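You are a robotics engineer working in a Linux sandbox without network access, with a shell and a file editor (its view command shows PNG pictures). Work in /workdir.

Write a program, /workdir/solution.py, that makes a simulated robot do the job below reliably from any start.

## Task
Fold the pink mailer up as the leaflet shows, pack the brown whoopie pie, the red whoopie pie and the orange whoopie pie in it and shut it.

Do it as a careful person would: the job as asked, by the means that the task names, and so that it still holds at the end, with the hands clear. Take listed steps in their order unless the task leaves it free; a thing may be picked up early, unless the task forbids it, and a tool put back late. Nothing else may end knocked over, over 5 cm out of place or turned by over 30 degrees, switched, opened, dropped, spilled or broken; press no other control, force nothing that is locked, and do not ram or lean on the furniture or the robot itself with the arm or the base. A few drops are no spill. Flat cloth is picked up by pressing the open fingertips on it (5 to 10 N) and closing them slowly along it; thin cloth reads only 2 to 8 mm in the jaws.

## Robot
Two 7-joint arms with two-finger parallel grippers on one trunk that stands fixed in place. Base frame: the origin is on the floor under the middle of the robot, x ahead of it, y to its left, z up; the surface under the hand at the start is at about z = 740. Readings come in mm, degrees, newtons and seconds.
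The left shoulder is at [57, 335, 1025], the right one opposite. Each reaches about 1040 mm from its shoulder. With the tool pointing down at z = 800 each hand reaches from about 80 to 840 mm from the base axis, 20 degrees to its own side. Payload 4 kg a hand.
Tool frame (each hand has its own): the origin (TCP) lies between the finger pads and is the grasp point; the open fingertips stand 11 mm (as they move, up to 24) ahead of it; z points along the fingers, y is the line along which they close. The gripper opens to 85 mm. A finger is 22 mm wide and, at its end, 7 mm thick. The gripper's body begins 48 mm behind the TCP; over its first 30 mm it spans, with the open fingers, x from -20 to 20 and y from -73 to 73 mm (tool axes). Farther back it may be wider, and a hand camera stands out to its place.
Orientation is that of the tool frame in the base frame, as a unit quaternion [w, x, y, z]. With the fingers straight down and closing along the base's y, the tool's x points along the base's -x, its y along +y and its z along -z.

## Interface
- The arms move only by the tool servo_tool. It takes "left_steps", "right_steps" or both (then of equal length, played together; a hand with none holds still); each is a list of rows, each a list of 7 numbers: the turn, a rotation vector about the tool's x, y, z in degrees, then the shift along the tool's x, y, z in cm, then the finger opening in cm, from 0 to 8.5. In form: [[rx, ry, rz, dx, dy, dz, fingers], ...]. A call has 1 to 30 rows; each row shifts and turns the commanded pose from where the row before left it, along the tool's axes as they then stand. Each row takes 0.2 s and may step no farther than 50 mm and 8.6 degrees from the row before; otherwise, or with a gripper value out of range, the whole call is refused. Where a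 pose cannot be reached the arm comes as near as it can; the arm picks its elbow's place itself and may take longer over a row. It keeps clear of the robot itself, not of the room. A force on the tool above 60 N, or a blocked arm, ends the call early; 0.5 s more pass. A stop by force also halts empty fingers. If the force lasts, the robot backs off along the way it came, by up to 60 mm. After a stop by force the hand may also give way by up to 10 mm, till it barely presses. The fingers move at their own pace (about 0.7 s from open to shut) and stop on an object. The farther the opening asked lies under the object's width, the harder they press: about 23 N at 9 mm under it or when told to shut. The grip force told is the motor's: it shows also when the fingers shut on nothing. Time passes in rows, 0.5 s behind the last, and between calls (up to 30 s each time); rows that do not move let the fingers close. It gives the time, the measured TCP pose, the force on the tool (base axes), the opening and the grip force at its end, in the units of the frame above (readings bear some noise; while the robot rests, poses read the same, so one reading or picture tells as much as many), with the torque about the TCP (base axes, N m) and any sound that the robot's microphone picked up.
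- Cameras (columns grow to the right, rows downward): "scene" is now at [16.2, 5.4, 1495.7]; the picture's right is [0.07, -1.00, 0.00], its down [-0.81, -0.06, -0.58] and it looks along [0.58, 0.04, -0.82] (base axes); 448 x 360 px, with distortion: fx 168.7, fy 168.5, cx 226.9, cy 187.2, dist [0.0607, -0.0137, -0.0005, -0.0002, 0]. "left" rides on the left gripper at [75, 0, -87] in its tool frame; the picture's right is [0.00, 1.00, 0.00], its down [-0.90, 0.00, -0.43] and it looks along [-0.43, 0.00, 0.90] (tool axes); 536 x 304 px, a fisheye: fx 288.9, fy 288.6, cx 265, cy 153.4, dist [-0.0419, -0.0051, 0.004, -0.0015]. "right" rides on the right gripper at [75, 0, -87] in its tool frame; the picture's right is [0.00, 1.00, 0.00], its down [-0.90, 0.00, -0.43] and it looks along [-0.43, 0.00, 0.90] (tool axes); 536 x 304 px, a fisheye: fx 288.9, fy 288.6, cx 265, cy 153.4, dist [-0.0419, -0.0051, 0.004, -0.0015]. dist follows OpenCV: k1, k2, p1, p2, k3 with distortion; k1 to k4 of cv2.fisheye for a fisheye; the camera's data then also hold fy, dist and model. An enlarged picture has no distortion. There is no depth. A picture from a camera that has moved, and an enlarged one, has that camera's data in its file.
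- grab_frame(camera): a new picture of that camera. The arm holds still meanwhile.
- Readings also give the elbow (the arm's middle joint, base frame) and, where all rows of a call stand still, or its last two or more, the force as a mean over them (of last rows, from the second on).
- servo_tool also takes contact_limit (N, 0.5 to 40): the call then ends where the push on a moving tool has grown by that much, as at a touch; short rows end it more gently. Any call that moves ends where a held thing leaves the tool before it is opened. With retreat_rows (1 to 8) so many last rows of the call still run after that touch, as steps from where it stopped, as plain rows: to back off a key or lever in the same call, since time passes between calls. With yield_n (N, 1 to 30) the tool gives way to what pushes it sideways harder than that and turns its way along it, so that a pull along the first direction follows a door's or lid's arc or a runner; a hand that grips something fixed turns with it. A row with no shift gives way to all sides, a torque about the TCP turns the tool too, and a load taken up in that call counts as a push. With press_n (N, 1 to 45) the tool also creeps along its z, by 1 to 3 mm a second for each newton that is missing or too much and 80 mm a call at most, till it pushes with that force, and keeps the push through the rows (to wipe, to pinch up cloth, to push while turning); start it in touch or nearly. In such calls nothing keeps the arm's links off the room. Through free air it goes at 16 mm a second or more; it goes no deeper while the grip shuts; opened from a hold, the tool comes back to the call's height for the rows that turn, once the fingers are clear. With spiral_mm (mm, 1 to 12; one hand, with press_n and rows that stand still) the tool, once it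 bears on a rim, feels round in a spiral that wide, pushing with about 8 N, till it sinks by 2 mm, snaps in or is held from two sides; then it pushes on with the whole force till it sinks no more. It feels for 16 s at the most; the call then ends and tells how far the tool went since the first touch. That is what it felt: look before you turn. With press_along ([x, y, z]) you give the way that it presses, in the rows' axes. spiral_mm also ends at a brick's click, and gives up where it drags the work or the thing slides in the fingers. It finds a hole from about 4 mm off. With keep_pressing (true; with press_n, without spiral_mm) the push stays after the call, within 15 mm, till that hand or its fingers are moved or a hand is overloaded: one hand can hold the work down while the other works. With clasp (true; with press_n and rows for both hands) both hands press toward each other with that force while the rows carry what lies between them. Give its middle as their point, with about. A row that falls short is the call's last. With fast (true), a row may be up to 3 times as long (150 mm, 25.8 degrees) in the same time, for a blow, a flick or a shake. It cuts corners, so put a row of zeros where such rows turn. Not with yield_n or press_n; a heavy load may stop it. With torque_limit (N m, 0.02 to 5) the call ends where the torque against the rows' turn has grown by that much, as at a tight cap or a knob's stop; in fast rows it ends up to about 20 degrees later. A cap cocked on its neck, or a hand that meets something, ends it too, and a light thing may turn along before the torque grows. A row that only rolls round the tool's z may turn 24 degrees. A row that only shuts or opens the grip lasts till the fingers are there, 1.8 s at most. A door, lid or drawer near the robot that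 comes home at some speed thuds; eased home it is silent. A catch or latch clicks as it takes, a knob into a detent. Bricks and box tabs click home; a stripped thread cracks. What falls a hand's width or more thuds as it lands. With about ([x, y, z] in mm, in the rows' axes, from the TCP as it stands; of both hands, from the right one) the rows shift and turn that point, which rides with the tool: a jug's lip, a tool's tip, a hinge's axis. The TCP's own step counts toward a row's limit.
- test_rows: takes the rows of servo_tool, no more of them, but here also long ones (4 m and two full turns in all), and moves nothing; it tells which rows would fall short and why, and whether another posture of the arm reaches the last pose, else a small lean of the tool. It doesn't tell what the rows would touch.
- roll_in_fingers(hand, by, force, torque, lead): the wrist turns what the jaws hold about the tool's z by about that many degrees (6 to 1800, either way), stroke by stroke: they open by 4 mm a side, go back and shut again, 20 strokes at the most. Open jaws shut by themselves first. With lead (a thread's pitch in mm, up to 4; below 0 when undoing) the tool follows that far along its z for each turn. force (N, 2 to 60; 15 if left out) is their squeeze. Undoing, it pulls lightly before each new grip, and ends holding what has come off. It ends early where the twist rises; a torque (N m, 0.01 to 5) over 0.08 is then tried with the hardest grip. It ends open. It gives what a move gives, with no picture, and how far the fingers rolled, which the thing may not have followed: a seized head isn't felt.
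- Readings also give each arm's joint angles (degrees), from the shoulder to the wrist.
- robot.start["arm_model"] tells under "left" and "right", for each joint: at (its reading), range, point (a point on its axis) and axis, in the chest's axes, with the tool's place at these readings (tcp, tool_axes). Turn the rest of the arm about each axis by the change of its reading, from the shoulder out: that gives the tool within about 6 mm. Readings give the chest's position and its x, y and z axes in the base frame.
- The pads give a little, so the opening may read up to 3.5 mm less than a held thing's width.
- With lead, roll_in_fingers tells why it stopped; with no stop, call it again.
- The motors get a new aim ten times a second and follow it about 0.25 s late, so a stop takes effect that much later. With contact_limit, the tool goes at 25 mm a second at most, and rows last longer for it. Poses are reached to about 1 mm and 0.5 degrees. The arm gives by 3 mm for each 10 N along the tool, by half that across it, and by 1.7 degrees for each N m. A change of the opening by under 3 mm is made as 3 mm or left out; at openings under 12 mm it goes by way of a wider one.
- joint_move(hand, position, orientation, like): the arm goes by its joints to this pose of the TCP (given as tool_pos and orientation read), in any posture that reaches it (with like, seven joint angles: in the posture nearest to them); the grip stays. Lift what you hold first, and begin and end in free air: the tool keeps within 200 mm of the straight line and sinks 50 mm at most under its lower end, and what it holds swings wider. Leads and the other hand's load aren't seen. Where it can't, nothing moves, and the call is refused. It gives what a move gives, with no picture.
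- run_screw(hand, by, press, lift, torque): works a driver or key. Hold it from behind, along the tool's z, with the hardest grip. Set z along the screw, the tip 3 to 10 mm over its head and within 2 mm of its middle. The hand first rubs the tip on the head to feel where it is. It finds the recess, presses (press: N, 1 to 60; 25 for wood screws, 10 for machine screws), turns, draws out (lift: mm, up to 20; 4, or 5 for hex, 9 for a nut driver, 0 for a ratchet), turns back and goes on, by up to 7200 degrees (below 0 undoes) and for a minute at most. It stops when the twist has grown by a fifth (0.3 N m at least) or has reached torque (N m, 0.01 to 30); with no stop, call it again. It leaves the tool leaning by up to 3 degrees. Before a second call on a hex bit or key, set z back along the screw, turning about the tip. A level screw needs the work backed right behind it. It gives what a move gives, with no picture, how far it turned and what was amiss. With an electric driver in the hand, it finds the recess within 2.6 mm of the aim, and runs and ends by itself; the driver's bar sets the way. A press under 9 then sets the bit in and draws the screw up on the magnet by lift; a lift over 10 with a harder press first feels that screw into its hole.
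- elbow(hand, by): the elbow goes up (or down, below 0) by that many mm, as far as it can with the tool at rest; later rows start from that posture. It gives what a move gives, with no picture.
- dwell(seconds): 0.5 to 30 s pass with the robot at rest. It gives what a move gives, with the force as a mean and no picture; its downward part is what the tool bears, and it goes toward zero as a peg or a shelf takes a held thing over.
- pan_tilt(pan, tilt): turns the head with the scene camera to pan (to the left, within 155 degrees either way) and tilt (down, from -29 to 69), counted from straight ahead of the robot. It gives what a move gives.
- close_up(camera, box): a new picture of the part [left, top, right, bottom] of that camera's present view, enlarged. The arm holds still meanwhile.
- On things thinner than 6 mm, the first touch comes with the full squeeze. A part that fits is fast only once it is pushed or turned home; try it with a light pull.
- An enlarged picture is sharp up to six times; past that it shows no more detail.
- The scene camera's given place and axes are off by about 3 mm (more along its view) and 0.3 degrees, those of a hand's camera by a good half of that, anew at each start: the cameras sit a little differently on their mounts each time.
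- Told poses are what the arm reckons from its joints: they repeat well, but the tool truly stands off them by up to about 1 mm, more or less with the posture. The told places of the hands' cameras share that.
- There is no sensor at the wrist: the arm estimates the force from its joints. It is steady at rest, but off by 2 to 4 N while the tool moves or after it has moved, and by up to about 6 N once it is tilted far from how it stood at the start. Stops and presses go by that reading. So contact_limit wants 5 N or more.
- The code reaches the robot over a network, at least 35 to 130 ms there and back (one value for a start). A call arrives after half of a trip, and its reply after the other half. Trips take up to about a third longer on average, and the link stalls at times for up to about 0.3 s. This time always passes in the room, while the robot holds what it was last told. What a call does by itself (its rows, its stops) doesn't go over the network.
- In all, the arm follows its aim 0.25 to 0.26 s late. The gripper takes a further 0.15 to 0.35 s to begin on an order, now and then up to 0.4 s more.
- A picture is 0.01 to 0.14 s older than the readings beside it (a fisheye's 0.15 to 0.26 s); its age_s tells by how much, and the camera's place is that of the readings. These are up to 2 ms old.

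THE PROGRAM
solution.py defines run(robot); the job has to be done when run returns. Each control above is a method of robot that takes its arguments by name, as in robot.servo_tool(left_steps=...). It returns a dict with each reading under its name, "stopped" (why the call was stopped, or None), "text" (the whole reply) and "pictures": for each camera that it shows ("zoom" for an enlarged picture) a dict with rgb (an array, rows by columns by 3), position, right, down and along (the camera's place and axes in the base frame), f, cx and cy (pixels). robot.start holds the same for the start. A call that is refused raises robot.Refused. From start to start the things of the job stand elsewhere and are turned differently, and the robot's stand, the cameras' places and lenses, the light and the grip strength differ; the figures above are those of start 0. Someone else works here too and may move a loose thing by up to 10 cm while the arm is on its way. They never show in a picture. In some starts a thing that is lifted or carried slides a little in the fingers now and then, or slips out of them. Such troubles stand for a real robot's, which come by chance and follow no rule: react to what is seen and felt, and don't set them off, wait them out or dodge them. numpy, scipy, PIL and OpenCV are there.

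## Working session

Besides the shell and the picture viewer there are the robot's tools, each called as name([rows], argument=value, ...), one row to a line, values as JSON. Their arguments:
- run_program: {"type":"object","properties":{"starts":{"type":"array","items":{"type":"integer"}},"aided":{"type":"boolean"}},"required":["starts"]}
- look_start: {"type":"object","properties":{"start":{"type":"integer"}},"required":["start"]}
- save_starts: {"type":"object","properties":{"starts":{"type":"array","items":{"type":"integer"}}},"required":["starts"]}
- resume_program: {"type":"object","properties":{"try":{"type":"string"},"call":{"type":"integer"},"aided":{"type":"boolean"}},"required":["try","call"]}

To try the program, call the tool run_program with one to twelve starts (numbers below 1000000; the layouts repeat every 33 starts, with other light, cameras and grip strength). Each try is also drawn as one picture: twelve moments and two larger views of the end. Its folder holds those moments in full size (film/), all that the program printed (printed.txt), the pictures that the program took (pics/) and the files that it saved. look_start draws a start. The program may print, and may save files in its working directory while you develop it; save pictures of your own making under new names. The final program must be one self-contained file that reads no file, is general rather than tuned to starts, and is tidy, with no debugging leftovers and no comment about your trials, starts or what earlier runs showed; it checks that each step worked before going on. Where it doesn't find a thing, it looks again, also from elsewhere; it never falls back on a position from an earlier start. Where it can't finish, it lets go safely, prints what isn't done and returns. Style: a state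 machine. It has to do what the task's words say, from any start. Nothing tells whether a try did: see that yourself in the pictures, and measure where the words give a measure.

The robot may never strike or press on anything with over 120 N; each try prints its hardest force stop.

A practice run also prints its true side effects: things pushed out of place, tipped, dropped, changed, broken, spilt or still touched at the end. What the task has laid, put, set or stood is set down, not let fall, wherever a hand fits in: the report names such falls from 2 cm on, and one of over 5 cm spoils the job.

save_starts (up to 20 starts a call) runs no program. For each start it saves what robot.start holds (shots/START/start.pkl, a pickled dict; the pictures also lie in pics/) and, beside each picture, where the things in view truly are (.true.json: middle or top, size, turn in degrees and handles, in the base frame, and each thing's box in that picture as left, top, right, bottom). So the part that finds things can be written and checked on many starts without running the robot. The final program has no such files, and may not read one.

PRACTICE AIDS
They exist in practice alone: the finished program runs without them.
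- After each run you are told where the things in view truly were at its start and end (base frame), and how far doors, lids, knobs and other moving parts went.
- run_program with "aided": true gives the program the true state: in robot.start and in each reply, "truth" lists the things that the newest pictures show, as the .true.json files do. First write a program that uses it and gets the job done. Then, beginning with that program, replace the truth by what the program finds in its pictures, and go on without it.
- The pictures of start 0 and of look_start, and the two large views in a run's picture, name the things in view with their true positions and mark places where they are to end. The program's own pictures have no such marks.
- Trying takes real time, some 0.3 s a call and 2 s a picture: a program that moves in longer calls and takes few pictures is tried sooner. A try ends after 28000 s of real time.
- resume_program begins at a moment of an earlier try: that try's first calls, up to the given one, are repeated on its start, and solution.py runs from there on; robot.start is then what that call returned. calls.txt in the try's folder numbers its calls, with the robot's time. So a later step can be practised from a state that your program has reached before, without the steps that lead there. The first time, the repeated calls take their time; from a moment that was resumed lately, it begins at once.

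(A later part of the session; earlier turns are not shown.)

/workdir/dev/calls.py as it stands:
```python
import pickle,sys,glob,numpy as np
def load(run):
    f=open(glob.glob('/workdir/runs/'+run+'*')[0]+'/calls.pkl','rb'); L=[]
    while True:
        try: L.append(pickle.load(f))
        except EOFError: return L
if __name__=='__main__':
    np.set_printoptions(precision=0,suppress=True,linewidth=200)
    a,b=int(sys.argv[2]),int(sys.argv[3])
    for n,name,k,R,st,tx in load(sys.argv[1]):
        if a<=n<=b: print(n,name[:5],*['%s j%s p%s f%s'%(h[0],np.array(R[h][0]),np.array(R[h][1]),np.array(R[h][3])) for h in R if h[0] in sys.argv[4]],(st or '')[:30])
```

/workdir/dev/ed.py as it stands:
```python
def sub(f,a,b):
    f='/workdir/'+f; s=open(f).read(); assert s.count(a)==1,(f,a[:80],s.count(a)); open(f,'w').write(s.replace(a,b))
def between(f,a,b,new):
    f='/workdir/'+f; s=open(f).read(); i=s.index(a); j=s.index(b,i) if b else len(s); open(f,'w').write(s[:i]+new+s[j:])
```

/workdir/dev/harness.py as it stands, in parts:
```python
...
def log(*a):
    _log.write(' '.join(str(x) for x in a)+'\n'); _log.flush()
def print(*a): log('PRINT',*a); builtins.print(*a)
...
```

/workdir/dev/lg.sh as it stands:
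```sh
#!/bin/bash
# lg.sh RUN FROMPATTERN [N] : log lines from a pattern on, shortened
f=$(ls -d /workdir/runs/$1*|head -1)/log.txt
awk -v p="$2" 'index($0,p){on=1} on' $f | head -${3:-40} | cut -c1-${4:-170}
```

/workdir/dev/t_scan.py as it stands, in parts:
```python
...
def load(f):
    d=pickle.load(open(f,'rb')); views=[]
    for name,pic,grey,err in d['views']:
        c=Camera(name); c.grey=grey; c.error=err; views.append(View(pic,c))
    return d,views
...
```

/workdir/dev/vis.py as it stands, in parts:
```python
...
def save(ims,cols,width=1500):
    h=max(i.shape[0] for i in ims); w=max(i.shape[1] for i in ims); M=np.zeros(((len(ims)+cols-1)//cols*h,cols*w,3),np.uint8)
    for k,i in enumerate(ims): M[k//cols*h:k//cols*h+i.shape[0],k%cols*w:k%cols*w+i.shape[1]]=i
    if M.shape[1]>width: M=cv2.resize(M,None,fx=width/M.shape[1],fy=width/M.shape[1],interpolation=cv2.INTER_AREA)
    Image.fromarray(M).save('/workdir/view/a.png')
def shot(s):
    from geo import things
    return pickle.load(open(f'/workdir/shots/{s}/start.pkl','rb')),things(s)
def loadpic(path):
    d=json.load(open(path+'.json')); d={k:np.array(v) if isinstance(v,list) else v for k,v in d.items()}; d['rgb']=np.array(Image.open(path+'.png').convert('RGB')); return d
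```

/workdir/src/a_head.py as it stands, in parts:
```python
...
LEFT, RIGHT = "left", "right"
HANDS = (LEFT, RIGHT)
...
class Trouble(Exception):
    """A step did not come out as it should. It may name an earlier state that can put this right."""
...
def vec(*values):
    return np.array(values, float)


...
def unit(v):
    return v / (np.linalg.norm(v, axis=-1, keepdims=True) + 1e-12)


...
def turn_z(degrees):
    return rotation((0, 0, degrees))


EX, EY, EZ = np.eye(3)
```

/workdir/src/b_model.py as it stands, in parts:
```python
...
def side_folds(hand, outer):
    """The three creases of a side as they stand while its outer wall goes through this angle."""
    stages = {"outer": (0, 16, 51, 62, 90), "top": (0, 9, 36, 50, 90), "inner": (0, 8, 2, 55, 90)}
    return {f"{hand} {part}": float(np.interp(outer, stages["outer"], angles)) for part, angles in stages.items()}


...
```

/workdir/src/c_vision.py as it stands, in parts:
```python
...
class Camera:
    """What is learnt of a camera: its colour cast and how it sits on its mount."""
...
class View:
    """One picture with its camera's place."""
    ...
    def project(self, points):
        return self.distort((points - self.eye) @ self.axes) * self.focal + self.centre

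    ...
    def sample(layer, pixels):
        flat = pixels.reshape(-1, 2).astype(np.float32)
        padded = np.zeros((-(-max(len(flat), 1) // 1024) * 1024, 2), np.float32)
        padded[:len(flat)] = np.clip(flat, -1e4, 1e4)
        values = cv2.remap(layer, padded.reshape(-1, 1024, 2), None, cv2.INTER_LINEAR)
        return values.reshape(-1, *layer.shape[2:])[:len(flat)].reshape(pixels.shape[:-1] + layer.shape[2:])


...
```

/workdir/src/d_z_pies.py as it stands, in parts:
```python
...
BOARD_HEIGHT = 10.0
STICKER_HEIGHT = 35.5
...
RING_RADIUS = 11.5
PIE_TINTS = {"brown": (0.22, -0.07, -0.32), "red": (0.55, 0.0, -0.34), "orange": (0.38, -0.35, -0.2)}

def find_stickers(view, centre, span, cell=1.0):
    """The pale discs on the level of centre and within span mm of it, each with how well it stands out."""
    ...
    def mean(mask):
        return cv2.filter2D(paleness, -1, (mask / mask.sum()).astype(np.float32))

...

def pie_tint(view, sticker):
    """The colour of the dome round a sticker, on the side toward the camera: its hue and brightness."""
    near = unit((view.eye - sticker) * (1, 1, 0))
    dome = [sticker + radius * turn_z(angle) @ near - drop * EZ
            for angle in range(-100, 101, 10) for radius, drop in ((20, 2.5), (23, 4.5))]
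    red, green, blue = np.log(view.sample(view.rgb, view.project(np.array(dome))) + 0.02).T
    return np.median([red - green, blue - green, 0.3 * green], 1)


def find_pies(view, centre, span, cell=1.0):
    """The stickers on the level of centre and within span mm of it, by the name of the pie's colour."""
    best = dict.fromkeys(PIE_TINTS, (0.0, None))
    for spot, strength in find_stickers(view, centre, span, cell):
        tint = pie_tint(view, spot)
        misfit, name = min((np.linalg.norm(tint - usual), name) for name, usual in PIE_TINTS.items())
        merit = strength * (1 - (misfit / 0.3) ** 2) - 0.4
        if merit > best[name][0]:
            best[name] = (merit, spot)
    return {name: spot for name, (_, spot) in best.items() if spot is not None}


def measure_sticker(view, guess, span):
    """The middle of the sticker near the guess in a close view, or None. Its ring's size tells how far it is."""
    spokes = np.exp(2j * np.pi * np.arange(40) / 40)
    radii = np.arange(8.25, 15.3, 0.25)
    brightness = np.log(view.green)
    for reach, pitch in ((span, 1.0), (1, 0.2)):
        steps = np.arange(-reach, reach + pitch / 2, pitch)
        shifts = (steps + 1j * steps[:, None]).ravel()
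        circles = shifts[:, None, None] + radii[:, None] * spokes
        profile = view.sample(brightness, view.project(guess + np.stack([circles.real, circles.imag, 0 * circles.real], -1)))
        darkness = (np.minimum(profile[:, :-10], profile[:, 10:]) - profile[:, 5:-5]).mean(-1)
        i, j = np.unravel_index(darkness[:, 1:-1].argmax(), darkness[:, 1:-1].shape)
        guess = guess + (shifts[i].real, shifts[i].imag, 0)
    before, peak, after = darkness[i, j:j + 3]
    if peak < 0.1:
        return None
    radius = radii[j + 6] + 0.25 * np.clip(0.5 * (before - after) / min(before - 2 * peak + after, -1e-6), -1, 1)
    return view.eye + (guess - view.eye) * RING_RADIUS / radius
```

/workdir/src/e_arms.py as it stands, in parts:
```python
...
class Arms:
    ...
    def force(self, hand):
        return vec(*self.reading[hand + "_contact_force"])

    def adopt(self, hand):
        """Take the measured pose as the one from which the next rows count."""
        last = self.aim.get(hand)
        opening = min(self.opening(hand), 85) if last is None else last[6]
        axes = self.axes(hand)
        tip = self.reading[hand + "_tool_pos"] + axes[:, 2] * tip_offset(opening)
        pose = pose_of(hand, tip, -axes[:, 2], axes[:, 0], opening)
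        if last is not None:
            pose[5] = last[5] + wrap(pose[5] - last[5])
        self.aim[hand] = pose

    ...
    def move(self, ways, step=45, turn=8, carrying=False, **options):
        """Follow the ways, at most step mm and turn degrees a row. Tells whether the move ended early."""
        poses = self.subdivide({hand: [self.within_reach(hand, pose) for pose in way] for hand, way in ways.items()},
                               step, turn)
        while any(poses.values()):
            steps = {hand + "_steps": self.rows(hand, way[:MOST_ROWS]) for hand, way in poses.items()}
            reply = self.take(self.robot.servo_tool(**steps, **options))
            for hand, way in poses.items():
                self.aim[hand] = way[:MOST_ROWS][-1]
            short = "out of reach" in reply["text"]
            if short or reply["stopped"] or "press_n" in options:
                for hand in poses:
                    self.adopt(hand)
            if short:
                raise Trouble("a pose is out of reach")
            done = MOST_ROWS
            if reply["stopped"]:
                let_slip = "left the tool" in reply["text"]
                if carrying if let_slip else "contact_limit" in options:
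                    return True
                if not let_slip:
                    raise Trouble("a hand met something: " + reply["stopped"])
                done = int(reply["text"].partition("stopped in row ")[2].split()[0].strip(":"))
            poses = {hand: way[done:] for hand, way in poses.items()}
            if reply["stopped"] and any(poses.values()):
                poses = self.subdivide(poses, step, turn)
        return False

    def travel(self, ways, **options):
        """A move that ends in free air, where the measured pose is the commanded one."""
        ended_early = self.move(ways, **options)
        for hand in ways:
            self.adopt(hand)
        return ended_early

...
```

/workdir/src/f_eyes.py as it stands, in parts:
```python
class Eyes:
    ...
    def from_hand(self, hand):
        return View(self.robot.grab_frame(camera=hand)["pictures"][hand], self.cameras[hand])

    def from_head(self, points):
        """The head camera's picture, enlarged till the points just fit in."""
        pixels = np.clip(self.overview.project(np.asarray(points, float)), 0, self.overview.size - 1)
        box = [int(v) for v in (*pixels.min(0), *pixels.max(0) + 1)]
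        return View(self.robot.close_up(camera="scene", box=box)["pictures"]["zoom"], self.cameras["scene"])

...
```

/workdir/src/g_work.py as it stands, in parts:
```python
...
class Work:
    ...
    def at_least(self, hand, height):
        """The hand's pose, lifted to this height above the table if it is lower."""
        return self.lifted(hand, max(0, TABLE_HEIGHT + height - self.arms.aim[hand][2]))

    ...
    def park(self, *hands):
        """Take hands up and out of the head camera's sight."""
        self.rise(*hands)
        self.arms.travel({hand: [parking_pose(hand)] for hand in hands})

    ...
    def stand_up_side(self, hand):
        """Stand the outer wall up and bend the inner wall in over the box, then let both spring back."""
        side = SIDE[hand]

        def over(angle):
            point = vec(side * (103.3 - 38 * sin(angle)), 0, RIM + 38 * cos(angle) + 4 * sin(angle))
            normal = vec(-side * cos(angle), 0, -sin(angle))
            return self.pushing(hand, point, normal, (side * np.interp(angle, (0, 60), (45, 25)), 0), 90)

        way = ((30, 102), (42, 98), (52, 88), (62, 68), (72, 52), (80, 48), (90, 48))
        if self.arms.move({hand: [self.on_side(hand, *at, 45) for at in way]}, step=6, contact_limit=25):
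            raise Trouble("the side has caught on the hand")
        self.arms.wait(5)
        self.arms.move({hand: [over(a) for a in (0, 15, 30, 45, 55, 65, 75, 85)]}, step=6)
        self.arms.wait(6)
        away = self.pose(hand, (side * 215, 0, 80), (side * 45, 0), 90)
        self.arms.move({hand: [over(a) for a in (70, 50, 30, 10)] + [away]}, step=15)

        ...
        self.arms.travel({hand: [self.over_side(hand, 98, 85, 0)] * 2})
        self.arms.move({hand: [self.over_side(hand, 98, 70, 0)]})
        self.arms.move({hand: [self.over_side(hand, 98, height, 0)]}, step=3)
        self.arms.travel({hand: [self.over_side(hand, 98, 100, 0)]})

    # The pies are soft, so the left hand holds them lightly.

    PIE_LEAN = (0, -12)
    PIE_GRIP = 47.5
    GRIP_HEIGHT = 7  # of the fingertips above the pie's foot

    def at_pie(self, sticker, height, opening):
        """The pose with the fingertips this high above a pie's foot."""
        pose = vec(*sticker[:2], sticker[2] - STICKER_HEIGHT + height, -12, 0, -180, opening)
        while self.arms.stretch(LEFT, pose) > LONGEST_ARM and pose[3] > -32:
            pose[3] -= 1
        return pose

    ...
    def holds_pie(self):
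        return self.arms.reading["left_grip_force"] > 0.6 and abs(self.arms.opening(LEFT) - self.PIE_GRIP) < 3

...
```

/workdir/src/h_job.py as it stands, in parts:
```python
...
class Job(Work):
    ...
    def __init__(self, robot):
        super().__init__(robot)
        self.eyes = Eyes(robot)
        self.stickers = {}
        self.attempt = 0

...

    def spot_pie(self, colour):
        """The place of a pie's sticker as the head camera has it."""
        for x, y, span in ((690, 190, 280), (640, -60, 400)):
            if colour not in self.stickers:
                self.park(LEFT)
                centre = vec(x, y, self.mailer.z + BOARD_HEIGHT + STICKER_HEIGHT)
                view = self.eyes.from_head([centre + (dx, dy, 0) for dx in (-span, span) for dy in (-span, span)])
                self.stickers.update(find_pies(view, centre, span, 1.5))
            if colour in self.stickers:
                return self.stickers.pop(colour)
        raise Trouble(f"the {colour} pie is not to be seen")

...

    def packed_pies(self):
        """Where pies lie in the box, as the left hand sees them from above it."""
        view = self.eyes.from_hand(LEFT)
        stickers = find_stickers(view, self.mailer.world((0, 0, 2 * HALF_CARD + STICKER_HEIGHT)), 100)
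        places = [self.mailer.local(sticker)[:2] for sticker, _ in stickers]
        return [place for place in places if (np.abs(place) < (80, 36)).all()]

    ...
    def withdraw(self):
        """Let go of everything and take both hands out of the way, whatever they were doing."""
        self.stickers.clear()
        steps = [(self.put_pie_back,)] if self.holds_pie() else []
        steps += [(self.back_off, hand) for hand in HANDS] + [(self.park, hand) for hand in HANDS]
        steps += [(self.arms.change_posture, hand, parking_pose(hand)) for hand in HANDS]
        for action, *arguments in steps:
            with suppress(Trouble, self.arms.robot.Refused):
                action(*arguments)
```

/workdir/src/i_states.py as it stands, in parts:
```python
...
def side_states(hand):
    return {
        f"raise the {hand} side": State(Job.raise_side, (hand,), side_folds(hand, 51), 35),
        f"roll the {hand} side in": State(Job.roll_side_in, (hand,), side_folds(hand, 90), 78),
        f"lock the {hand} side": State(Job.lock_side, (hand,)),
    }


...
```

```bash
cd /workdir && python3 - <<'E'
import sys; sys.path.insert(0,'dev')
from ed import *
sub('src/g_work.py',"way = ((30, 102), (42, 98), (52, 88), (62, 68), (72, 52), (80, 48), (90, 48))","way = ((30, 102), (42, 98), (55, 95), (66, 92), (70, 76), (74, 58), (80, 48), (90, 48))")
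sub('src/i_states.py',"side_folds(hand, 51), 35)","side_folds(hand, 51), 45)")
sub('src/h_job.py',"        steps += [(self.back_off, hand) for hand in HANDS] + [(self.park, hand) for hand in HANDS]\n",
"        holder_last = sorted(HANDS, key=lambda hand: self.arms.force(hand)[2])\n        steps += [(self.back_off, hand) for hand in holder_last] + [(self.park, hand) for hand in HANDS]\n")
E
dev/lg.sh 063_start43 "pack the brown" 60 190; ls runs/063_start43/pics | grep zoom | tail -22 | tr '\n' ' '
```

```text
307 t557 == pack the brown pie
   316 home_in_on_pie brown [481.6  44.5 784.2] err [-0.4 -0.5 -1.3]
   call 317 servo_tool ['stopped in row 6 (left hand): the held thing left the tool; the commanded pose is now the measured one']
   call 318 servo_tool ['stopped in row 2 (left hand): the held thing left the tool; the commanded pose is now the measured one']
   call 319 servo_tool ['stopped in row 5 (left hand): the held thing left the tool; the commanded pose is now the measured one']
PRINT Could not pack the brown pie: the pie is not in the fingers
   327 t590 withdraw []  
327 t590 == pack the brown pie
   330 t590 look 517 -232 -94.6 mv 0 err 1.4 -1.5 -0.6 Rt 79/88
   332 packed_pies [] truth []
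   341 home_in_on_pie brown [482.9  36.1 784.3] err [ 0.9  0.1 -1.2]
   349 packed_pies [array([-27.7,  19.8])] truth [array([-29.1,  19.3])]
   355 t630 look 517 -233 -94.6 mv 0 err 1.2 -1.5 -0.6 Rt 79/88
355 t630 == pack the red pie
   362 home_in_on_pie red [561.1  72.5 784. ] err [ 0.1 -0.5 -1.5]
   370 packed_pies [array([28.2, 23.4]), array([-58.3,  26.4])] truth [array([-59.3,  19.1]), array([27.9, 21.1])]
   376 t657 look 518 -232 -94.5 mv 1 err 1.8 -1.3 -0.5 Rt 79/88
376 t657 == pack the orange pie
   call 378 servo_tool ['left hand out of reach, approached as far as the arm can: row 2 (row 2: joint 7 at its end (1 is at the shoulder); short by 4.0 mm and 0.0 degrees)']
   378 t665 home_in_on_pie ['orange']  
PRINT Could not pack the orange pie: a pose is out of reach
   386 t681 withdraw []  
386 t681 == pack the orange pie
   389 t681 look 517 -232 -94.6 mv 1 err 1.5 -1.5 -0.6 Rt 79/88
   391 packed_pies [array([56.7, 18.6]), array([-56.9,  21.5])] truth [array([-59.2,  18.8]), array([56.3, 18.1])]
   396 t700 home_in_on_pie ['orange']  
PRINT Could not pack the orange pie: the orange pie is not to be seen
   call 397 servo_tool ['left hand out of reach, approached as far as the arm can: row 1 (row 1: joint 7 at its end (1 is at the shoulder); short by 5.0 mm and 0.0 degrees)']
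   404 t718 withdraw []  
404 t718 == pack the orange pie
   407 t718 look 517 -232 -94.6 mv 0 err 1.4 -1.4 -0.6 Rt 79/88
   409 packed_pies [array([56.4, 21.6]), array([-58.1,  23.4])] truth [array([-59.2,  18.9]), array([56.3, 18.2])]
   418 home_in_on_pie orange [640.5 100.  784.2] err [-0.5 -0.  -1.3]
   426 packed_pies [array([56.7, 18.6]), array([-0.4, -7.1]), array([-57.8,  20.4])] truth [array([-59.2,  18.9]), array([56.3, 18.2]), array([ 0.1, -7.4])]
   429 t752 look 518 -233 -94.5 mv 1 err 1.8 -1.6 -0.5 Rt 79/88
429 t752 == turn the left wing in
   438 t763 look 517 -233 -94.5 mv 0 err 1.4 -1.6 -0.5 lid -22/-21 Rt 79/88
   449 t790 look 518 -233 -94.9 mv 1 err 1.0 -1.8 -0.3 Lw 94/95 Rt 79/88
449 t790 == turn the right wing in
   458 t799 look 518 -233 -94.9 mv 0 err 1.0 -1.7 -0.3 lid -23/-22 Lo 84/90 Rt 79/88
   469 t824 look 518 -234 -94.8 mv 1 err 1.3 -1.7 -0.3 Lo 83/90 Rt 78/88 Rw 91/91
469 t824 == crease the flap
   472 t824 look 518 -234 -94.8 mv 0 err 1.4 -1.7 -0.3 lid -24/-22 Lo 83/90 Rt 78/88
   483 t849 look 519 -234 -94.4 mv 2 err 1.3 -2.2 -0.4 lid -21/-21 flap 66/67 Lo 83/90
483 t849 == lower the lid
   496 t882 look 520 -234 -96.6 mv 7 err 1.0 -1.3 -0.3 lid 47/48 flap 67/67 Rt 78/88
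496 t882 == tuck the flap in
   call 497 servo_tool ['left hand out of reach, approached as far as the arm can: row 5 (row 5: the arm would meet the other arm; short by 22.0 mm and 1.0 degrees)']
PRINT Could not tuck the flap in: a pose is out of reach
   505 t911 withdraw []  
505 t911 == tuck the flap in
   508 t911 look 520 -234 -96.7 mv 1 err 1.4 -1.2 -0.4 lid 48/48 flap 64/67 Rt 78/88
   517 t930 look 522 -235 -97.1 mv 3 err 0.5 -1.6 -0.2 lid 70/70 flap 107/103 Rt 78/88
517 t930 == press the lid shut
   525 t951 look 523 -228 -97.2 mv 7 err 1.4 5.1 -0.3 lid 88/? flap 89/? Ro 84/90 Rt 78/87
PRINT The mailer is folded up, packed and shut.
472_zoom.json 472_zoom.png 481_zoom.json 481_zoom.png 493_zoom.json 493_zoom.png 502_zoom.json 502_zoom.png 514_zoom.json 514_zoom.png 517_zoom.json 517_zoom.png 528_zoom.json 528_zoom.png 542_zoom.json 542_zoom.png 555_zoom.json 555_zoom.png 564_zoom.json 564_zoom.png 572_zoom.json 572_zoom.png 
```

```bash
cd /workdir && dev/lg.sh 063_start46 "pack the brown" 40 190; cat dev/mont.py; cat dev/t_pies.py
```

```text
346 t647 == pack the brown pie
   373 t671 home_in_on_pie ['brown']  
PRINT Could not pack the brown pie: the brown pie does not keep its place
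   381 t693 withdraw []  
381 t693 == pack the brown pie
   384 t693 look 535 -127 -91.8 mv 0 err 1.9 0.2 -0.6 Ri 90/86
   386 packed_pies [] truth []
   401 home_in_on_pie brown [897.9 137.1 783.3] err [-2.1  2.1 -2.2]
   call 403 servo_tool ['stopped in row 2 (left hand): the held thing left the tool; the commanded pose is now the measured one']
   call 404 servo_tool ['stopped in row 6 (left hand): the held thing left the tool; the commanded pose is now the measured one']
PRINT Could not pack the brown pie: the pie is not in the fingers
   412 t738 withdraw []  
412 t738 == pack the brown pie
   415 t738 look 535 -127 -91.8 mv 0 err 2.0 0.2 -0.6 Ri 90/86
   417 packed_pies [] truth []
   426 home_in_on_pie brown [892.5 130.1 783. ] err [-1.5  2.1 -2.5]
   434 packed_pies [array([-29.6,  20.1])] truth [array([-27.4,  21.2])]
   440 t781 look 536 -126 -92.3 mv 2 err 0.7 0.8 -0.6 Lt 82/88 Ri 90/86
440 t781 == pack the red pie
   447 home_in_on_pie red [816.7 162.1 784.6] err [-2.3  2.1 -0.9]
   455 packed_pies [array([25.3, 18. ]), array([-56.8,  18.7])] truth [array([-56.1,  20. ]), array([27.9, 21.5])]
   461 t810 look 536 -126 -92.3 mv 0 err 0.5 0.6 -0.6 Lt 82/88 Ri 90/86
461 t810 == pack the orange pie
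   468 home_in_on_pie orange [736.8 186.8 783.6] err [-2.2  1.8 -1.9]
   476 packed_pies [array([54.2, 20.2]), array([-1.7, -7.1]), array([-58.8,  19.6])] truth [array([-57.3,  21.2]), array([57.8, 22.9]), array([ 0.9, -5.5])]
   479 t834 look 536 -126 -92.4 mv 0 err 0.5 0.8 -0.7 Lt 82/88 Ri 90/86
479 t834 == turn the left wing in
   488 t846 look 536 -127 -92.3 mv 1 err 1.2 0.3 -0.6 lid -22/-21 Lt 82/88 Ri 90/86
   499 t872 look 537 -127 -92.5 mv 1 err 1.6 0.1 -0.2 Lt 82/88 Lw 91/93
499 t872 == turn the right wing in
   508 t883 look 532 -127 -92.9 mv 6 err 0.8 1.0 -0.6 lid -22/-21 Lt 82/87
   519 t909 look 532 -128 -92.9 mv 1 err 1.0 0.4 -0.6 Lt 81/87 Rw 93/93
519 t909 == crease the flap
   522 t909 look 532 -128 -92.7 mv 1 err 1.0 0.0 -0.5 lid -23/-22 Lt 81/87
   533 t935 look 534 -127 -91.5 mv 5 err 2.7 2.0 0.8 lid -20/-21 flap 66/67 Lt 81/87
533 t935 == lower the lid
   call 535 servo_tool ["left hand out of reach, approached as far as the arm can: row 6 (row 6: the arm would meet the robot's body; short by 5.0 mm and 6.0 degrees)"]
PRINT Could not lower the lid: a pose is out of reach
   call 536 servo_tool ["left hand out of reach, approached as far as the arm can: row 5 (row 5: the arm would meet the robot's body; short by 10.0 mm and 0.0 degrees)"]
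   543 t968 withdraw []  
import sys,glob,numpy as np,cv2
from PIL import Image
# mont.py run cols pattern... -> view/a.png
def last(): return sorted(glob.glob('runs/*/'),key=lambda s:int(s.split('/')[1].split('_')[0]))[-1]
if __name__=='__main__':
    d=last() if sys.argv[1]=='-' else glob.glob(f'runs/{int(sys.argv[1]):03d}_*/')[0]
    cols=int(sys.argv[2]); fs=[]
    for p in sys.argv[3:]: fs+=sorted(glob.glob(d+'pics/'+p+'.png')) or sorted(glob.glob(d+p+'.png'))
    ims=[np.array(Image.open(f).convert('RGB')) for f in fs]
    h=max(i.shape[0] for i in ims); w=max(i.shape[1] for i in ims)
    rows=(len(ims)+cols-1)//cols
    M=np.zeros((rows*h,cols*w,3),np.uint8)
    for k,(i,f) in enumerate(zip(ims,fs)):
        i=i.copy(); cv2.putText(i,f.split('/')[-1][:-4],(3,14),0,0.5,(255,255,0),1)
        M[k//cols*h:k//cols*h+i.shape[0],k%cols*w:k%cols*w+i.shape[1]]=i
    if M.shape[1]>1500: M=cv2.resize(M,None,fx=1500/M.shape[1],fy=1500/M.shape[1],interpolation=cv2.INTER_AREA)
    Image.fromarray(M).save('view/a.png'); print(d,len(fs),M.shape)
from vis import *
import collections
acc=collections.defaultdict(list)
def test(tag,v,T,centre,span,cell):
    F=find_pies(v,centre,span,cell); out=''
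    P={k.split()[0]:np.array(t['centre']) for k,t in T.items() if k.endswith('whoopie pie')}
    for p,sc in find_stickers(v,centre,span,cell):
        k=min(P,key=lambda k:np.linalg.norm(P[k][:2]-p[:2])); d=p[:2]-P[k][:2]; tint=pie_tint(v,p); name=[n for n in F if (F[n]==p).all()]
        if np.linalg.norm(d)<18: acc[tag[0],k].append([*tint,sc,*d]); out+=' %s%s'%(k[0],'' if name==[k] else '!%s %s %.2f'%(name,tint,sc))
        elif name: out+=' [FALSE %s %s %s %.2f]'%(name,p[:2],tint,sc)
    if '!' in out or 'F' in out or (tag[0]=='z' and len(out)<6): print(tag,out)
for d in sorted(glob.glob('runs/05[6789]_*')):
    s=int(d.split('start')[1]); f=sorted(glob.glob(d+'/pics/*zoom.png'))[0]; test('z%d'%s,View(loadpic(f[:-4]),Camera('scene')),shot(s)[1],vec(660,50,785.5),380,1.5)
for s in range(33):
    st,T=shot(s); test('h%d'%s,View(st['pictures']['left'],Camera('left')),T,vec(660,150,785.5),280,1.5)
for k in sorted(acc): a=np.array(acc[k]); print(k,len(a),a.mean(0),'sd',a.std(0),'min',a.min(0)[3])
```

```bash
cd /workdir && ls runs/063_start46/pics | sed -n 1,400p | awk -F_ '$1>=395 && $1<=425' | grep png | tr '\n' ' '; echo; ls runs/063_start43/pics | awk -F_ '$1>=345 && $1<=470' | grep png | tr '\n' ' '; cat dev/vis.py; grep -n "" runs/063_start46/calls.txt | sed -n 345,376p | cut -c1-120
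```

```text
395_zoom.png 398_left.png 400_left.png 402_left.png 404_left.png 406_left.png 408_left.png 410_left.png 412_left.png 414_left.png 416_left.png 418_left.png 420_left.png 
345_left.png 346_right.png 349_zoom.png 351_left.png 354_left.png 356_left.png 368_zoom.png 369_left.png 370_right.png 373_left.png 376_zoom.png 378_left.png 380_left.png 382_left.png 390_left.png 395_zoom.png 396_left.png 397_right.png 400_left.png 402_left.png 404_left.png 412_left.png 416_zoom.png 417_left.png 418_right.png 430_zoom.png 431_left.png 432_right.png 434_left.png 437_zoom.png 440_left.png 449_zoom.png 450_left.png 451_right.png 453_left.png 456_zoom.png 458_left.png 460_left.png 463_left.png import sys,pickle,json,time; sys.path.insert(0,'/workdir/dev')
import glob
src=''.join(open(f).read() for f in sorted(glob.glob('/workdir/src/[a-z]_*.py')))
exec(compile(src,'all.py','exec'))
from PIL import Image
np.set_printoptions(precision=2,suppress=True,linewidth=200)
def overlay(view,m,k=2,reach=2):
    im=cv2.resize(view.picture['rgb'],None,fx=k,fy=k,interpolation=cv2.INTER_CUBIC)
    e=Edges(view,m).measure(reach)
    for p,f in zip(e.pixel,e.found): cv2.circle(im,tuple(((p+.5)*k*8-4).round().astype(int)),11,(0,255,0) if f else (0,0,255),-1,cv2.LINE_AA,3)
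    return im
def save(ims,cols,width=1500):
    h=max(i.shape[0] for i in ims); w=max(i.shape[1] for i in ims); M=np.zeros(((len(ims)+cols-1)//cols*h,cols*w,3),np.uint8)
    for k,i in enumerate(ims): M[k//cols*h:k//cols*h+i.shape[0],k%cols*w:k%cols*w+i.shape[1]]=i
    if M.shape[1]>width: M=cv2.resize(M,None,fx=width/M.shape[1],fy=width/M.shape[1],interpolation=cv2.INTER_AREA)
    Image.fromarray(M).save('/workdir/view/a.png')
def shot(s):
    from geo import things
    return pickle.load(open(f'/workdir/shots/{s}/start.pkl','rb')),things(s)
def loadpic(path):
    d=json.load(open(path+'.json')); d={k:np.array(v) if isinstance(v,list) else v for k,v in d.items()}; d['rgb']=np.array(Image.open(path+'.png').convert('RGB')); return d
345:345 647.2 s grab_frame
346:346 647.3 s grab_frame
347:347 648.2 s servo_tool
348:348 649.0 s servo_tool
349:349 649.1 s close_up
350:350 653.1 s servo_tool
351:351 653.2 s grab_frame
352:352 655.0 s servo_tool
353:353 655.1 s grab_frame
354:354 656.6 s servo_tool
355:355 656.7 s grab_frame
356:356 657.9 s servo_tool
357:357 658.0 s grab_frame
358:358 659.9 s servo_tool
359:359 660.0 s grab_frame
360:360 661.5 s servo_tool
361:361 661.6 s grab_frame
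362:362 662.9 s servo_tool
363:363 663.0 s grab_frame
364:364 664.9 s servo_tool
365:365 665.0 s grab_frame
366:366 666.5 s servo_tool
367:367 666.6 s grab_frame
368:368 667.8 s servo_tool
369:369 667.9 s grab_frame
370:370 669.8 s servo_tool
371:371 669.9 s grab_frame
372:372 671.4 s servo_tool
373:373 671.5 s grab_frame
374:374 674.1 s servo_tool
375:375 677.1 s servo_tool
376:376 678.1 s servo_tool
```

```bash
cd /workdir && python3 - <<'E'
import sys; sys.path.insert(0,'dev')
from vis import *
ims=[np.array(Image.open(f'runs/063_start46/pics/{n}.png').convert('RGB')) for n in('398_left','400_left','402_left','406_left')]
ims+=[cv2.resize(np.array(Image.open(f'runs/063_start43/pics/{n}.png').convert('RGB')),(536,400)) for n in('437_zoom','456_zoom')]
save(ims,2,1100)
E
```

```text
(no output)
```

View /workdir/view/a.png

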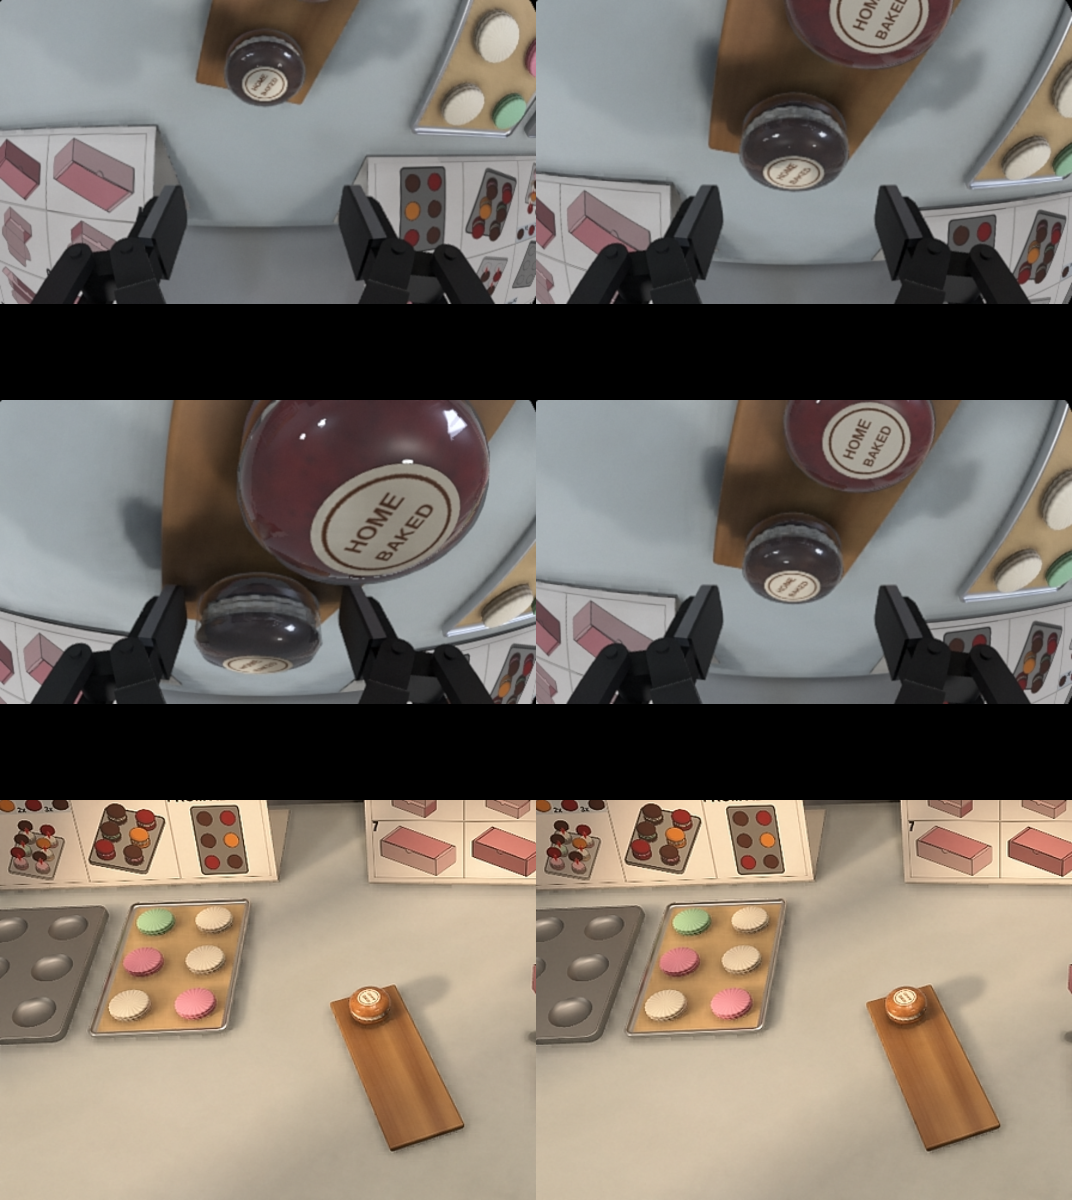

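```bash
cd /workdir && python3 - <<'E'
import sys; sys.path.insert(0,'dev')
from vis import *
import pickle,glob
d=pickle.load(open(sorted(glob.glob('runs/063_start43/state_376*'))[0],'rb'))
cam=Camera('scene'); cam.grey,cam.error=d['cams']['scene']
for n in ('349_zoom','376_zoom','437_zoom','456_zoom'):
    v=View(loadpic('runs/063_start43/pics/'+n),cam)
    print(n)
    for p,sc in find_stickers(v,vec(690,190,785.5),280,1.5):
        t=pie_tint(v,p); m,name=min((np.linalg.norm(t-u),k) for k,u in PIE_TINTS.items()); print('  ',p[:2],'%.2f'%sc,t,name,'%.2f'%m,'merit %.2f'%(sc*(1-(m/.3)**2)-.4))
P=[];L=[]
for s in range(33):
    st,T=shot(s)
    pies=np.array([T[c+' whoopie pie']['centre'][:2] for c in PIE_TINTS]); P.append(pies)
    others={k:(np.round(t['centre']),np.round(t.get('size',0))) for k,t in T.items() if 'leaflet' in k or 'card' in k}
    if s in(0,13,18): print(s,pies.round().tolist(),others)
P=np.array(P); print(P.reshape(-1,2).min(0),P.reshape(-1,2).max(0)); print(np.sort(np.linalg.norm(P-[57,335],axis=2).max(1)).round()); print(np.sort(np.linalg.norm(P-[57,335],axis=2).min(1)).round()[:5])
print([k for k in T])
E
```

```text
349_zoom
   [ 993.5 -114. ] 0.87 [ 0.36 -0.03 -0.07] brown 0.29 merit -0.32
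   [483.5  43.5] 1.84 [ 0.25 -0.11 -0.33] brown 0.05 merit 1.39
   [563.   70.5] 2.04 [ 0.69 -0.03 -0.31] red 0.15 merit 1.16
   [641.  99.] 1.73 [ 0.44 -0.54 -0.12] orange 0.21 merit 0.45
   [948.5 469.5] 0.82 [ 0.11 -0.06 -0.13] brown 0.22 merit -0.03
   [993.5 475.5] 1.63 [ 0.43 -0.19 -0.31] orange 0.20 merit 0.49
376_zoom
   [ 993.5 -114. ] 0.87 [ 0.35 -0.03 -0.07] brown 0.28 merit -0.30
   [483.5  34.5] 1.84 [ 0.24 -0.1  -0.34] brown 0.04 merit 1.40
   [563.   70.5] 2.04 [ 0.68 -0.04 -0.31] red 0.14 merit 1.22
   [641.  99.] 1.72 [ 0.44 -0.53 -0.12] orange 0.21 merit 0.46
   [948.5 469.5] 0.83 [ 0.11 -0.06 -0.13] brown 0.22 merit -0.02
   [993.5 475.5] 1.65 [ 0.43 -0.2  -0.31] orange 0.19 merit 0.57
437_zoom
   [ 993.5 -114. ] 0.87 [ 0.35 -0.03 -0.07] brown 0.28 merit -0.30
   [641.  99.] 1.72 [ 0.44 -0.54 -0.12] orange 0.21 merit 0.44
   [948.5 469.5] 0.80 [ 0.12 -0.06 -0.13] brown 0.22 merit -0.02
   [993.5 475.5] 1.65 [ 0.44 -0.19 -0.31] orange 0.20 merit 0.53
456_zoom
   [ 993.5 -114. ] 0.89 [ 0.35 -0.03 -0.07] brown 0.28 merit -0.30
   [641.   97.5] 1.72 [ 0.45 -0.52 -0.12] orange 0.20 merit 0.56
   [948.5 469.5] 0.78 [ 0.11 -0.06 -0.12] brown 0.22 merit -0.05
   [993.5 475.5] 1.64 [ 0.43 -0.19 -0.31] orange 0.20 merit 0.51
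0 [[563.0, 235.0], [646.0, 220.0], [729.0, 206.0]] {}
13 [[899.0, 136.0], [819.0, 160.0], [739.0, 185.0]] {}
18 [[844.0, 196.0], [760.0, 190.0], [677.0, 184.0]] {}
[430.  -9.] [899. 305.]
[547. 556. 588. 609. 616. 618. 630. 631. 641. 644. 649. 652. 658. 660. 662. 674. 674. 675. 675. 683. 684. 689. 691. 692. 707. 721. 722. 734. 742. 783. 799. 812. 865.]
[421. 435. 453. 477. 480.]
['pink mailer', 'brown whoopie pie', 'pink mailer inside', 'red whoopie pie', 'orange whoopie pie', 'pink mailer right back ear', 'pink mailer right outer wall', 'pink mailer right wall top', 'pink mailer right lid wing', 'pink mailer right inner wall', 'pink mailer left inner wall', 'pink mailer back wall', 'pink mailer left wall top', 'pink mailer lid', 'pink mailer right front ear', 'pink mailer left back ear']
```

```bash
cd /workdir && cat > dev/t_tint.py <<'E'
from vis import *
import collections
acc=collections.defaultdict(list)
def test(tag,v,T,centre,span,cell):
    P={k.split()[0]:np.array(t['centre']) for k,t in T.items() if k.endswith('whoopie pie')}
    if not P: return
    for p,sc in find_stickers(v,centre,span,cell):
        k=min(P,key=lambda k:np.linalg.norm(P[k][:2]-p[:2])); d=p[:2]-P[k][:2]; t=pie_tint(v,p)
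        if np.linalg.norm(d)>18: k='false'
        if k=='false' and sc<1.0: continue
        acc[tag[0],k].append([*t,np.degrees(np.arctan2(t[1],t[0])),np.hypot(*t[:2]),sc])
for d in sorted(glob.glob('runs/05[6789]_*')+glob.glob('runs/06[0-9]_*')):
    s=int(d.split('start')[1]); fs=sorted(glob.glob(d+'/pics/00[0-9]_zoom.png'))
    if fs: test('z%d'%s,View(loadpic(fs[0][:-4]),Camera('scene')),shot(s%33)[1],vec(660,50,785.5),380,1.5)
for s in range(33):
    st,T=shot(s); test('h%d'%s,View(st['pictures']['left'],Camera('left')),T,vec(660,150,785.5),280,1.5)
    test('s%d'%s,View(st['pictures']['scene'],Camera('scene')),T,vec(660,150,785.5),280,1.5)
for k in sorted(acc):
    a=np.array(acc[k]); print(k,len(a),'mean',a.mean(0),'min',a.min(0),'max',a.max(0))
print(np.array(acc['z','false'])); print(np.array(acc['h','false']))
E
python3 dev/t_tint.py
```

```text
('h', 'brown') 29 mean [  0.24  -0.08  -0.3  -18.44   0.25   1.5 ] min [  0.18  -0.13  -0.33 -24.17   0.19   0.85] max [  0.28  -0.05  -0.25 -12.55   0.31   2.  ]
('h', 'false') 11 mean [  0.12  -0.09  -0.26 -32.53   0.16   1.14] min [  0.06  -0.26  -0.52 -55.45   0.07   1.01] max [ 0.38  0.   -0.07  0.32  0.38  1.34]
('h', 'orange') 29 mean [  0.41  -0.41  -0.16 -45.22   0.58   1.54] min [  0.34  -0.51  -0.2  -49.49   0.46   0.71] max [  0.43  -0.31  -0.09 -41.16   0.67   2.23]
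('h', 'red') 32 mean [ 0.6  -0.   -0.32 -0.23  0.6   1.73] min [ 0.45 -0.03 -0.36 -3.15  0.45  1.35] max [ 0.74  0.04 -0.26  3.46  0.74  2.16]
('s', 'brown') 30 mean [  0.2   -0.14  -0.22 -34.85   0.25   1.17] min [  0.15  -0.2   -0.33 -43.66   0.19   0.71] max [  0.27  -0.09  -0.17 -24.6    0.33   1.77]
('s', 'false') 31 mean [  0.05  -0.06  -0.48 -36.9    0.09   1.21] min [  -0.17   -0.27   -0.72 -153.54    0.      1.  ] max [ 0.16  0.04  0.01 76.56  0.3   2.47]
('s', 'orange') 26 mean [  0.33  -0.33  -0.1  -44.73   0.47   0.94] min [  0.3   -0.42  -0.15 -47.99   0.41   0.58] max [  0.38  -0.27  -0.04 -40.78   0.56   1.58]
('s', 'red') 32 mean [  0.43  -0.1   -0.22 -12.9    0.44   1.31] min [  0.34  -0.17  -0.3  -22.1    0.35   0.8 ] max [ 0.55 -0.04 -0.18 -5.01  0.56  1.87]
('z', 'brown') 24 mean [  0.23  -0.09  -0.3  -21.62   0.25   1.48] min [  0.19  -0.13  -0.34 -27.95   0.21   0.9 ] max [  0.26  -0.06  -0.25 -14.81   0.28   2.1 ]
('z', 'false') 1 mean [  0.43  -0.13  -0.3  -16.38   0.45   1.15] min [  0.43  -0.13  -0.3  -16.38   0.45   1.15] max [  0.43  -0.13  -0.3  -16.38   0.45   1.15]
('z', 'orange') 24 mean [  0.4   -0.38  -0.15 -43.4    0.56   1.44] min [  0.37  -0.46  -0.17 -47.61   0.51   1.08] max [  0.43  -0.34  -0.11 -40.28   0.63   1.76]
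('z', 'red') 24 mean [ 0.57 -0.02 -0.31 -1.87  0.57  1.76] min [ 0.51 -0.06 -0.37 -5.75  0.51  1.31] max [ 0.66  0.01 -0.27  0.58  0.66  2.25]
[[  0.43  -0.13  -0.3  -16.38   0.45   1.15]]
[[  0.06  -0.05  -0.52 -41.37   0.08   1.08]
 [  0.07  -0.01  -0.46  -7.27   0.07   1.01]
 [  0.13  -0.17  -0.07 -53.16   0.21   1.18]
 [  0.07  -0.05  -0.43 -35.19   0.09   1.03]
 [  0.09  -0.05  -0.3  -26.81   0.1    1.25]
 [  0.18  -0.26  -0.08 -55.45   0.32   1.27]
 [  0.08  -0.04  -0.11 -23.68   0.09   1.06]
 [  0.18  -0.25  -0.11 -53.11   0.31   1.03]
 [  0.38   0.    -0.13   0.32   0.38   1.34]
 [  0.06  -0.04  -0.14 -31.28   0.07   1.07]
 [  0.06  -0.04  -0.5  -30.78   0.07   1.17]]
```

```bash
cd /workdir && python3 - <<'E'
import sys; sys.path.insert(0,'dev')
from ed import *
f='src/d_z_pies.py'
sub(f,'PIE_TINTS = {"brown": (0.22, -0.07, -0.32), "red": (0.55, 0.0, -0.34), "orange": (0.38, -0.35, -0.2)}',
'PIE_TINTS = {"brown": (-20, -1.4, -1.0), "red": (-1, -0.53, -1.05), "orange": (-45, -0.55, -0.52)}\nTINT_SPREAD = (17, 0.63, 0.85)')
between(f,'def pie_tint','def measure_sticker','''def pie_tint(view, sticker):
    """Hue, log saturation and log brightness of the dome round a sticker, on the side toward the camera."""
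    near = unit((view.eye - sticker) * (1, 1, 0))
    dome = [sticker + radius * turn_z(angle) @ near - drop * EZ
            for angle in range(-100, 101, 10) for radius, drop in ((20, 2.5), (23, 4.5))]
    red, green, blue = np.log(view.sample(view.rgb, view.project(np.array(dome))) + 0.02).T
    chroma = np.median(red - green) + 1j * np.median(blue - green)
    return vec(np.angle(chroma, deg=True), np.log(abs(chroma) + 1e-3), np.median(green))


def find_pies(view, centre, span, cell=1.0):
    """The stickers on the level of centre and within span mm of it, by the name of the pie's colour."""
    best = dict.fromkeys(PIE_TINTS, (0.0, None))
    for spot, strength in find_stickers(view, centre, span, cell):
        tint = pie_tint(view, spot)
        misfit, name = min((np.linalg.norm((tint - usual) / TINT_SPREAD), name) for name, usual in PIE_TINTS.items())
        merit = strength * (1 - misfit ** 2) - 0.4
        if merit > best[name][0]:
            best[name] = (merit, spot)
    return {name: spot for name, (_, spot) in best.items() if spot is not None}


''')
sub(f,"        profile = view.sample(brightness, view.project(guess + np.stack([circles.real, circles.imag, 0 * circles.real], -1)))\n",
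"        points = guess + circles.real[..., None] * EX + circles.imag[..., None] * EY\n        profile = view.sample(brightness, view.project(points))\n")
f='src/h_job.py'
between(f,'    def spot_pie','    def packed_pies','''    def pies_about(self, centre, span):
        view = self.eyes.from_head([centre + (dx, dy, 0) for dx in (-span, span) for dy in (-span, span)])
        return find_pies(view, centre, span, 1.5)

    def find_board(self):
        for x, y, span in ((690, 160, 260), (640, -60, 400)):
            stickers = self.pies_about(vec(x, y, self.mailer.z + BOARD_HEIGHT + STICKER_HEIGHT), span)
            if len(stickers) > 1:
                return np.median(list(stickers.values()), 0)
        raise Trouble("the pies are not to be seen")

    def spot_pie(self, colour):
        """The place of a pie's sticker as the head camera has it."""
        if colour not in self.stickers:
            self.park(LEFT)
            if self.board is None:
                self.board = self.find_board()
            self.stickers = self.pies_about(self.board, 150 + 50 * self.attempt)
        if colour not in self.stickers:
            raise Trouble(f"the {colour} pie is not to be seen")
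        return self.stickers.pop(colour)

    def home_in_on_pie(self, colour, sticker):
        """Bring the open left fingers down round the pie. Returns the place of its sticker."""
        for _ in range(4):
            self.arms.travel({LEFT: [self.at_least(LEFT, 60), self.at_pie(sticker, 120, 70)]})
            sticker = find_pies(self.eyes.from_hand(LEFT), sticker, 140).get(colour)
            if sticker is None:
                raise Trouble(f"the {colour} pie is not to be seen")
            self.arms.travel({LEFT: [self.at_pie(sticker, 50, 70)]}, step=12)
            measured = measure_sticker(self.eyes.from_hand(LEFT), sticker, 10)
            if measured is not None:
                self.arms.travel({LEFT: [self.at_pie(measured, self.GRIP_HEIGHT, 70)]}, step=12)
                closer = measure_sticker(self.eyes.from_hand(LEFT), measured, 4)
                return measured if closer is None else closer
        raise Trouble(f"the {colour} pie does not keep its place")

''')
sub(f,"        self.stickers = {}\n        self.attempt","        self.board = None\n        self.stickers = {}\n        self.attempt")
sub('src/g_work.py',"PIE_GRIP = 47.5","PIE_GRIP = 46.5")
sub('src/e_arms.py','''                if carrying if let_slip else "contact_limit" in options:
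                    return True
''','''                if carrying and not any(map(self.grips, poses)) if let_slip else "contact_limit" in options:
                    return True
''')
sub('src/e_arms.py','''    def adopt(self, hand):''','''    def grips(self, hand):
        return self.reading[hand + "_grip_force"] > 0.6

    def adopt(self, hand):''')
sub('src/g_work.py','''self.arms.reading["left_grip_force"] > 0.6 and''','''self.arms.grips(LEFT) and''')
E
cat > dev/t_pies.py <<'E'
from vis import *
def test(tag,v,T,centre,span,cell):
    F=find_pies(v,centre,span,cell)
    P={k.split()[0]:np.array(t['centre']) for k,t in T.items() if k.endswith('whoopie pie')}
    bad=[(k,'missing' if k not in F else F[k][:2]) for k in P if k not in F or np.linalg.norm(F[k][:2]-P[k][:2])>18]
    if bad: print(tag,bad)
for d in sorted(glob.glob('runs/05[6789]_*')+glob.glob('runs/06[0-9]_*')):
    s=int(d.split('start')[1]); fs=sorted(glob.glob(d+'/pics/00[0-9]_zoom.png'))
    if fs: test('z%d'%s,View(loadpic(fs[0][:-4]),Camera('scene')),shot(s%33)[1],vec(660,50,785.5),380,1.5)
for s in range(33):
    st,T=shot(s); test('h%d'%s,View(st['pictures']['left'],Camera('left')),T,vec(660,150,785.5),280,1.5)
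E
python3 dev/t_pies.py; python3 dev/calls.py 063_start43 316 321 l
```

```text
h1 [('orange', 'missing')]
h3 [('brown', 'missing')]
h13 [('brown', 'missing'), ('red', 'missing'), ('orange', 'missing')]
h18 [('orange', 'missing')]
h20 [('brown', 'missing')]
h23 [('orange', 'missing')]
h28 [('brown', 'missing')]
317 servo l j[ 44.  41.   8. 105.   5.  25. 137.] p[478.  44. 777.] f[-1.  0. -1.] stopped in row 6 (left hand): 
318 servo l j[ 44.  40.   8. 104.   5.  26. 137.] p[478.  44. 790.] f[-1.  0. -2.] stopped in row 2 (left hand): 
319 servo l j[ 48.  39.   8.  97.   6.  36. 132.] p[474.  -3. 825.] f[-0. -0. -2.] stopped in row 5 (left hand): 
320 servo l j[ 49.  32.   6.  95.   7.  45. 131.] p[460.  -4. 892.] f[-1. -0. -2.] 
321 servo l j[ 49.  32.   6.  95.   7.  45. 131.] p[460.  -4. 891.] f[-1. -1. -2.] 
```

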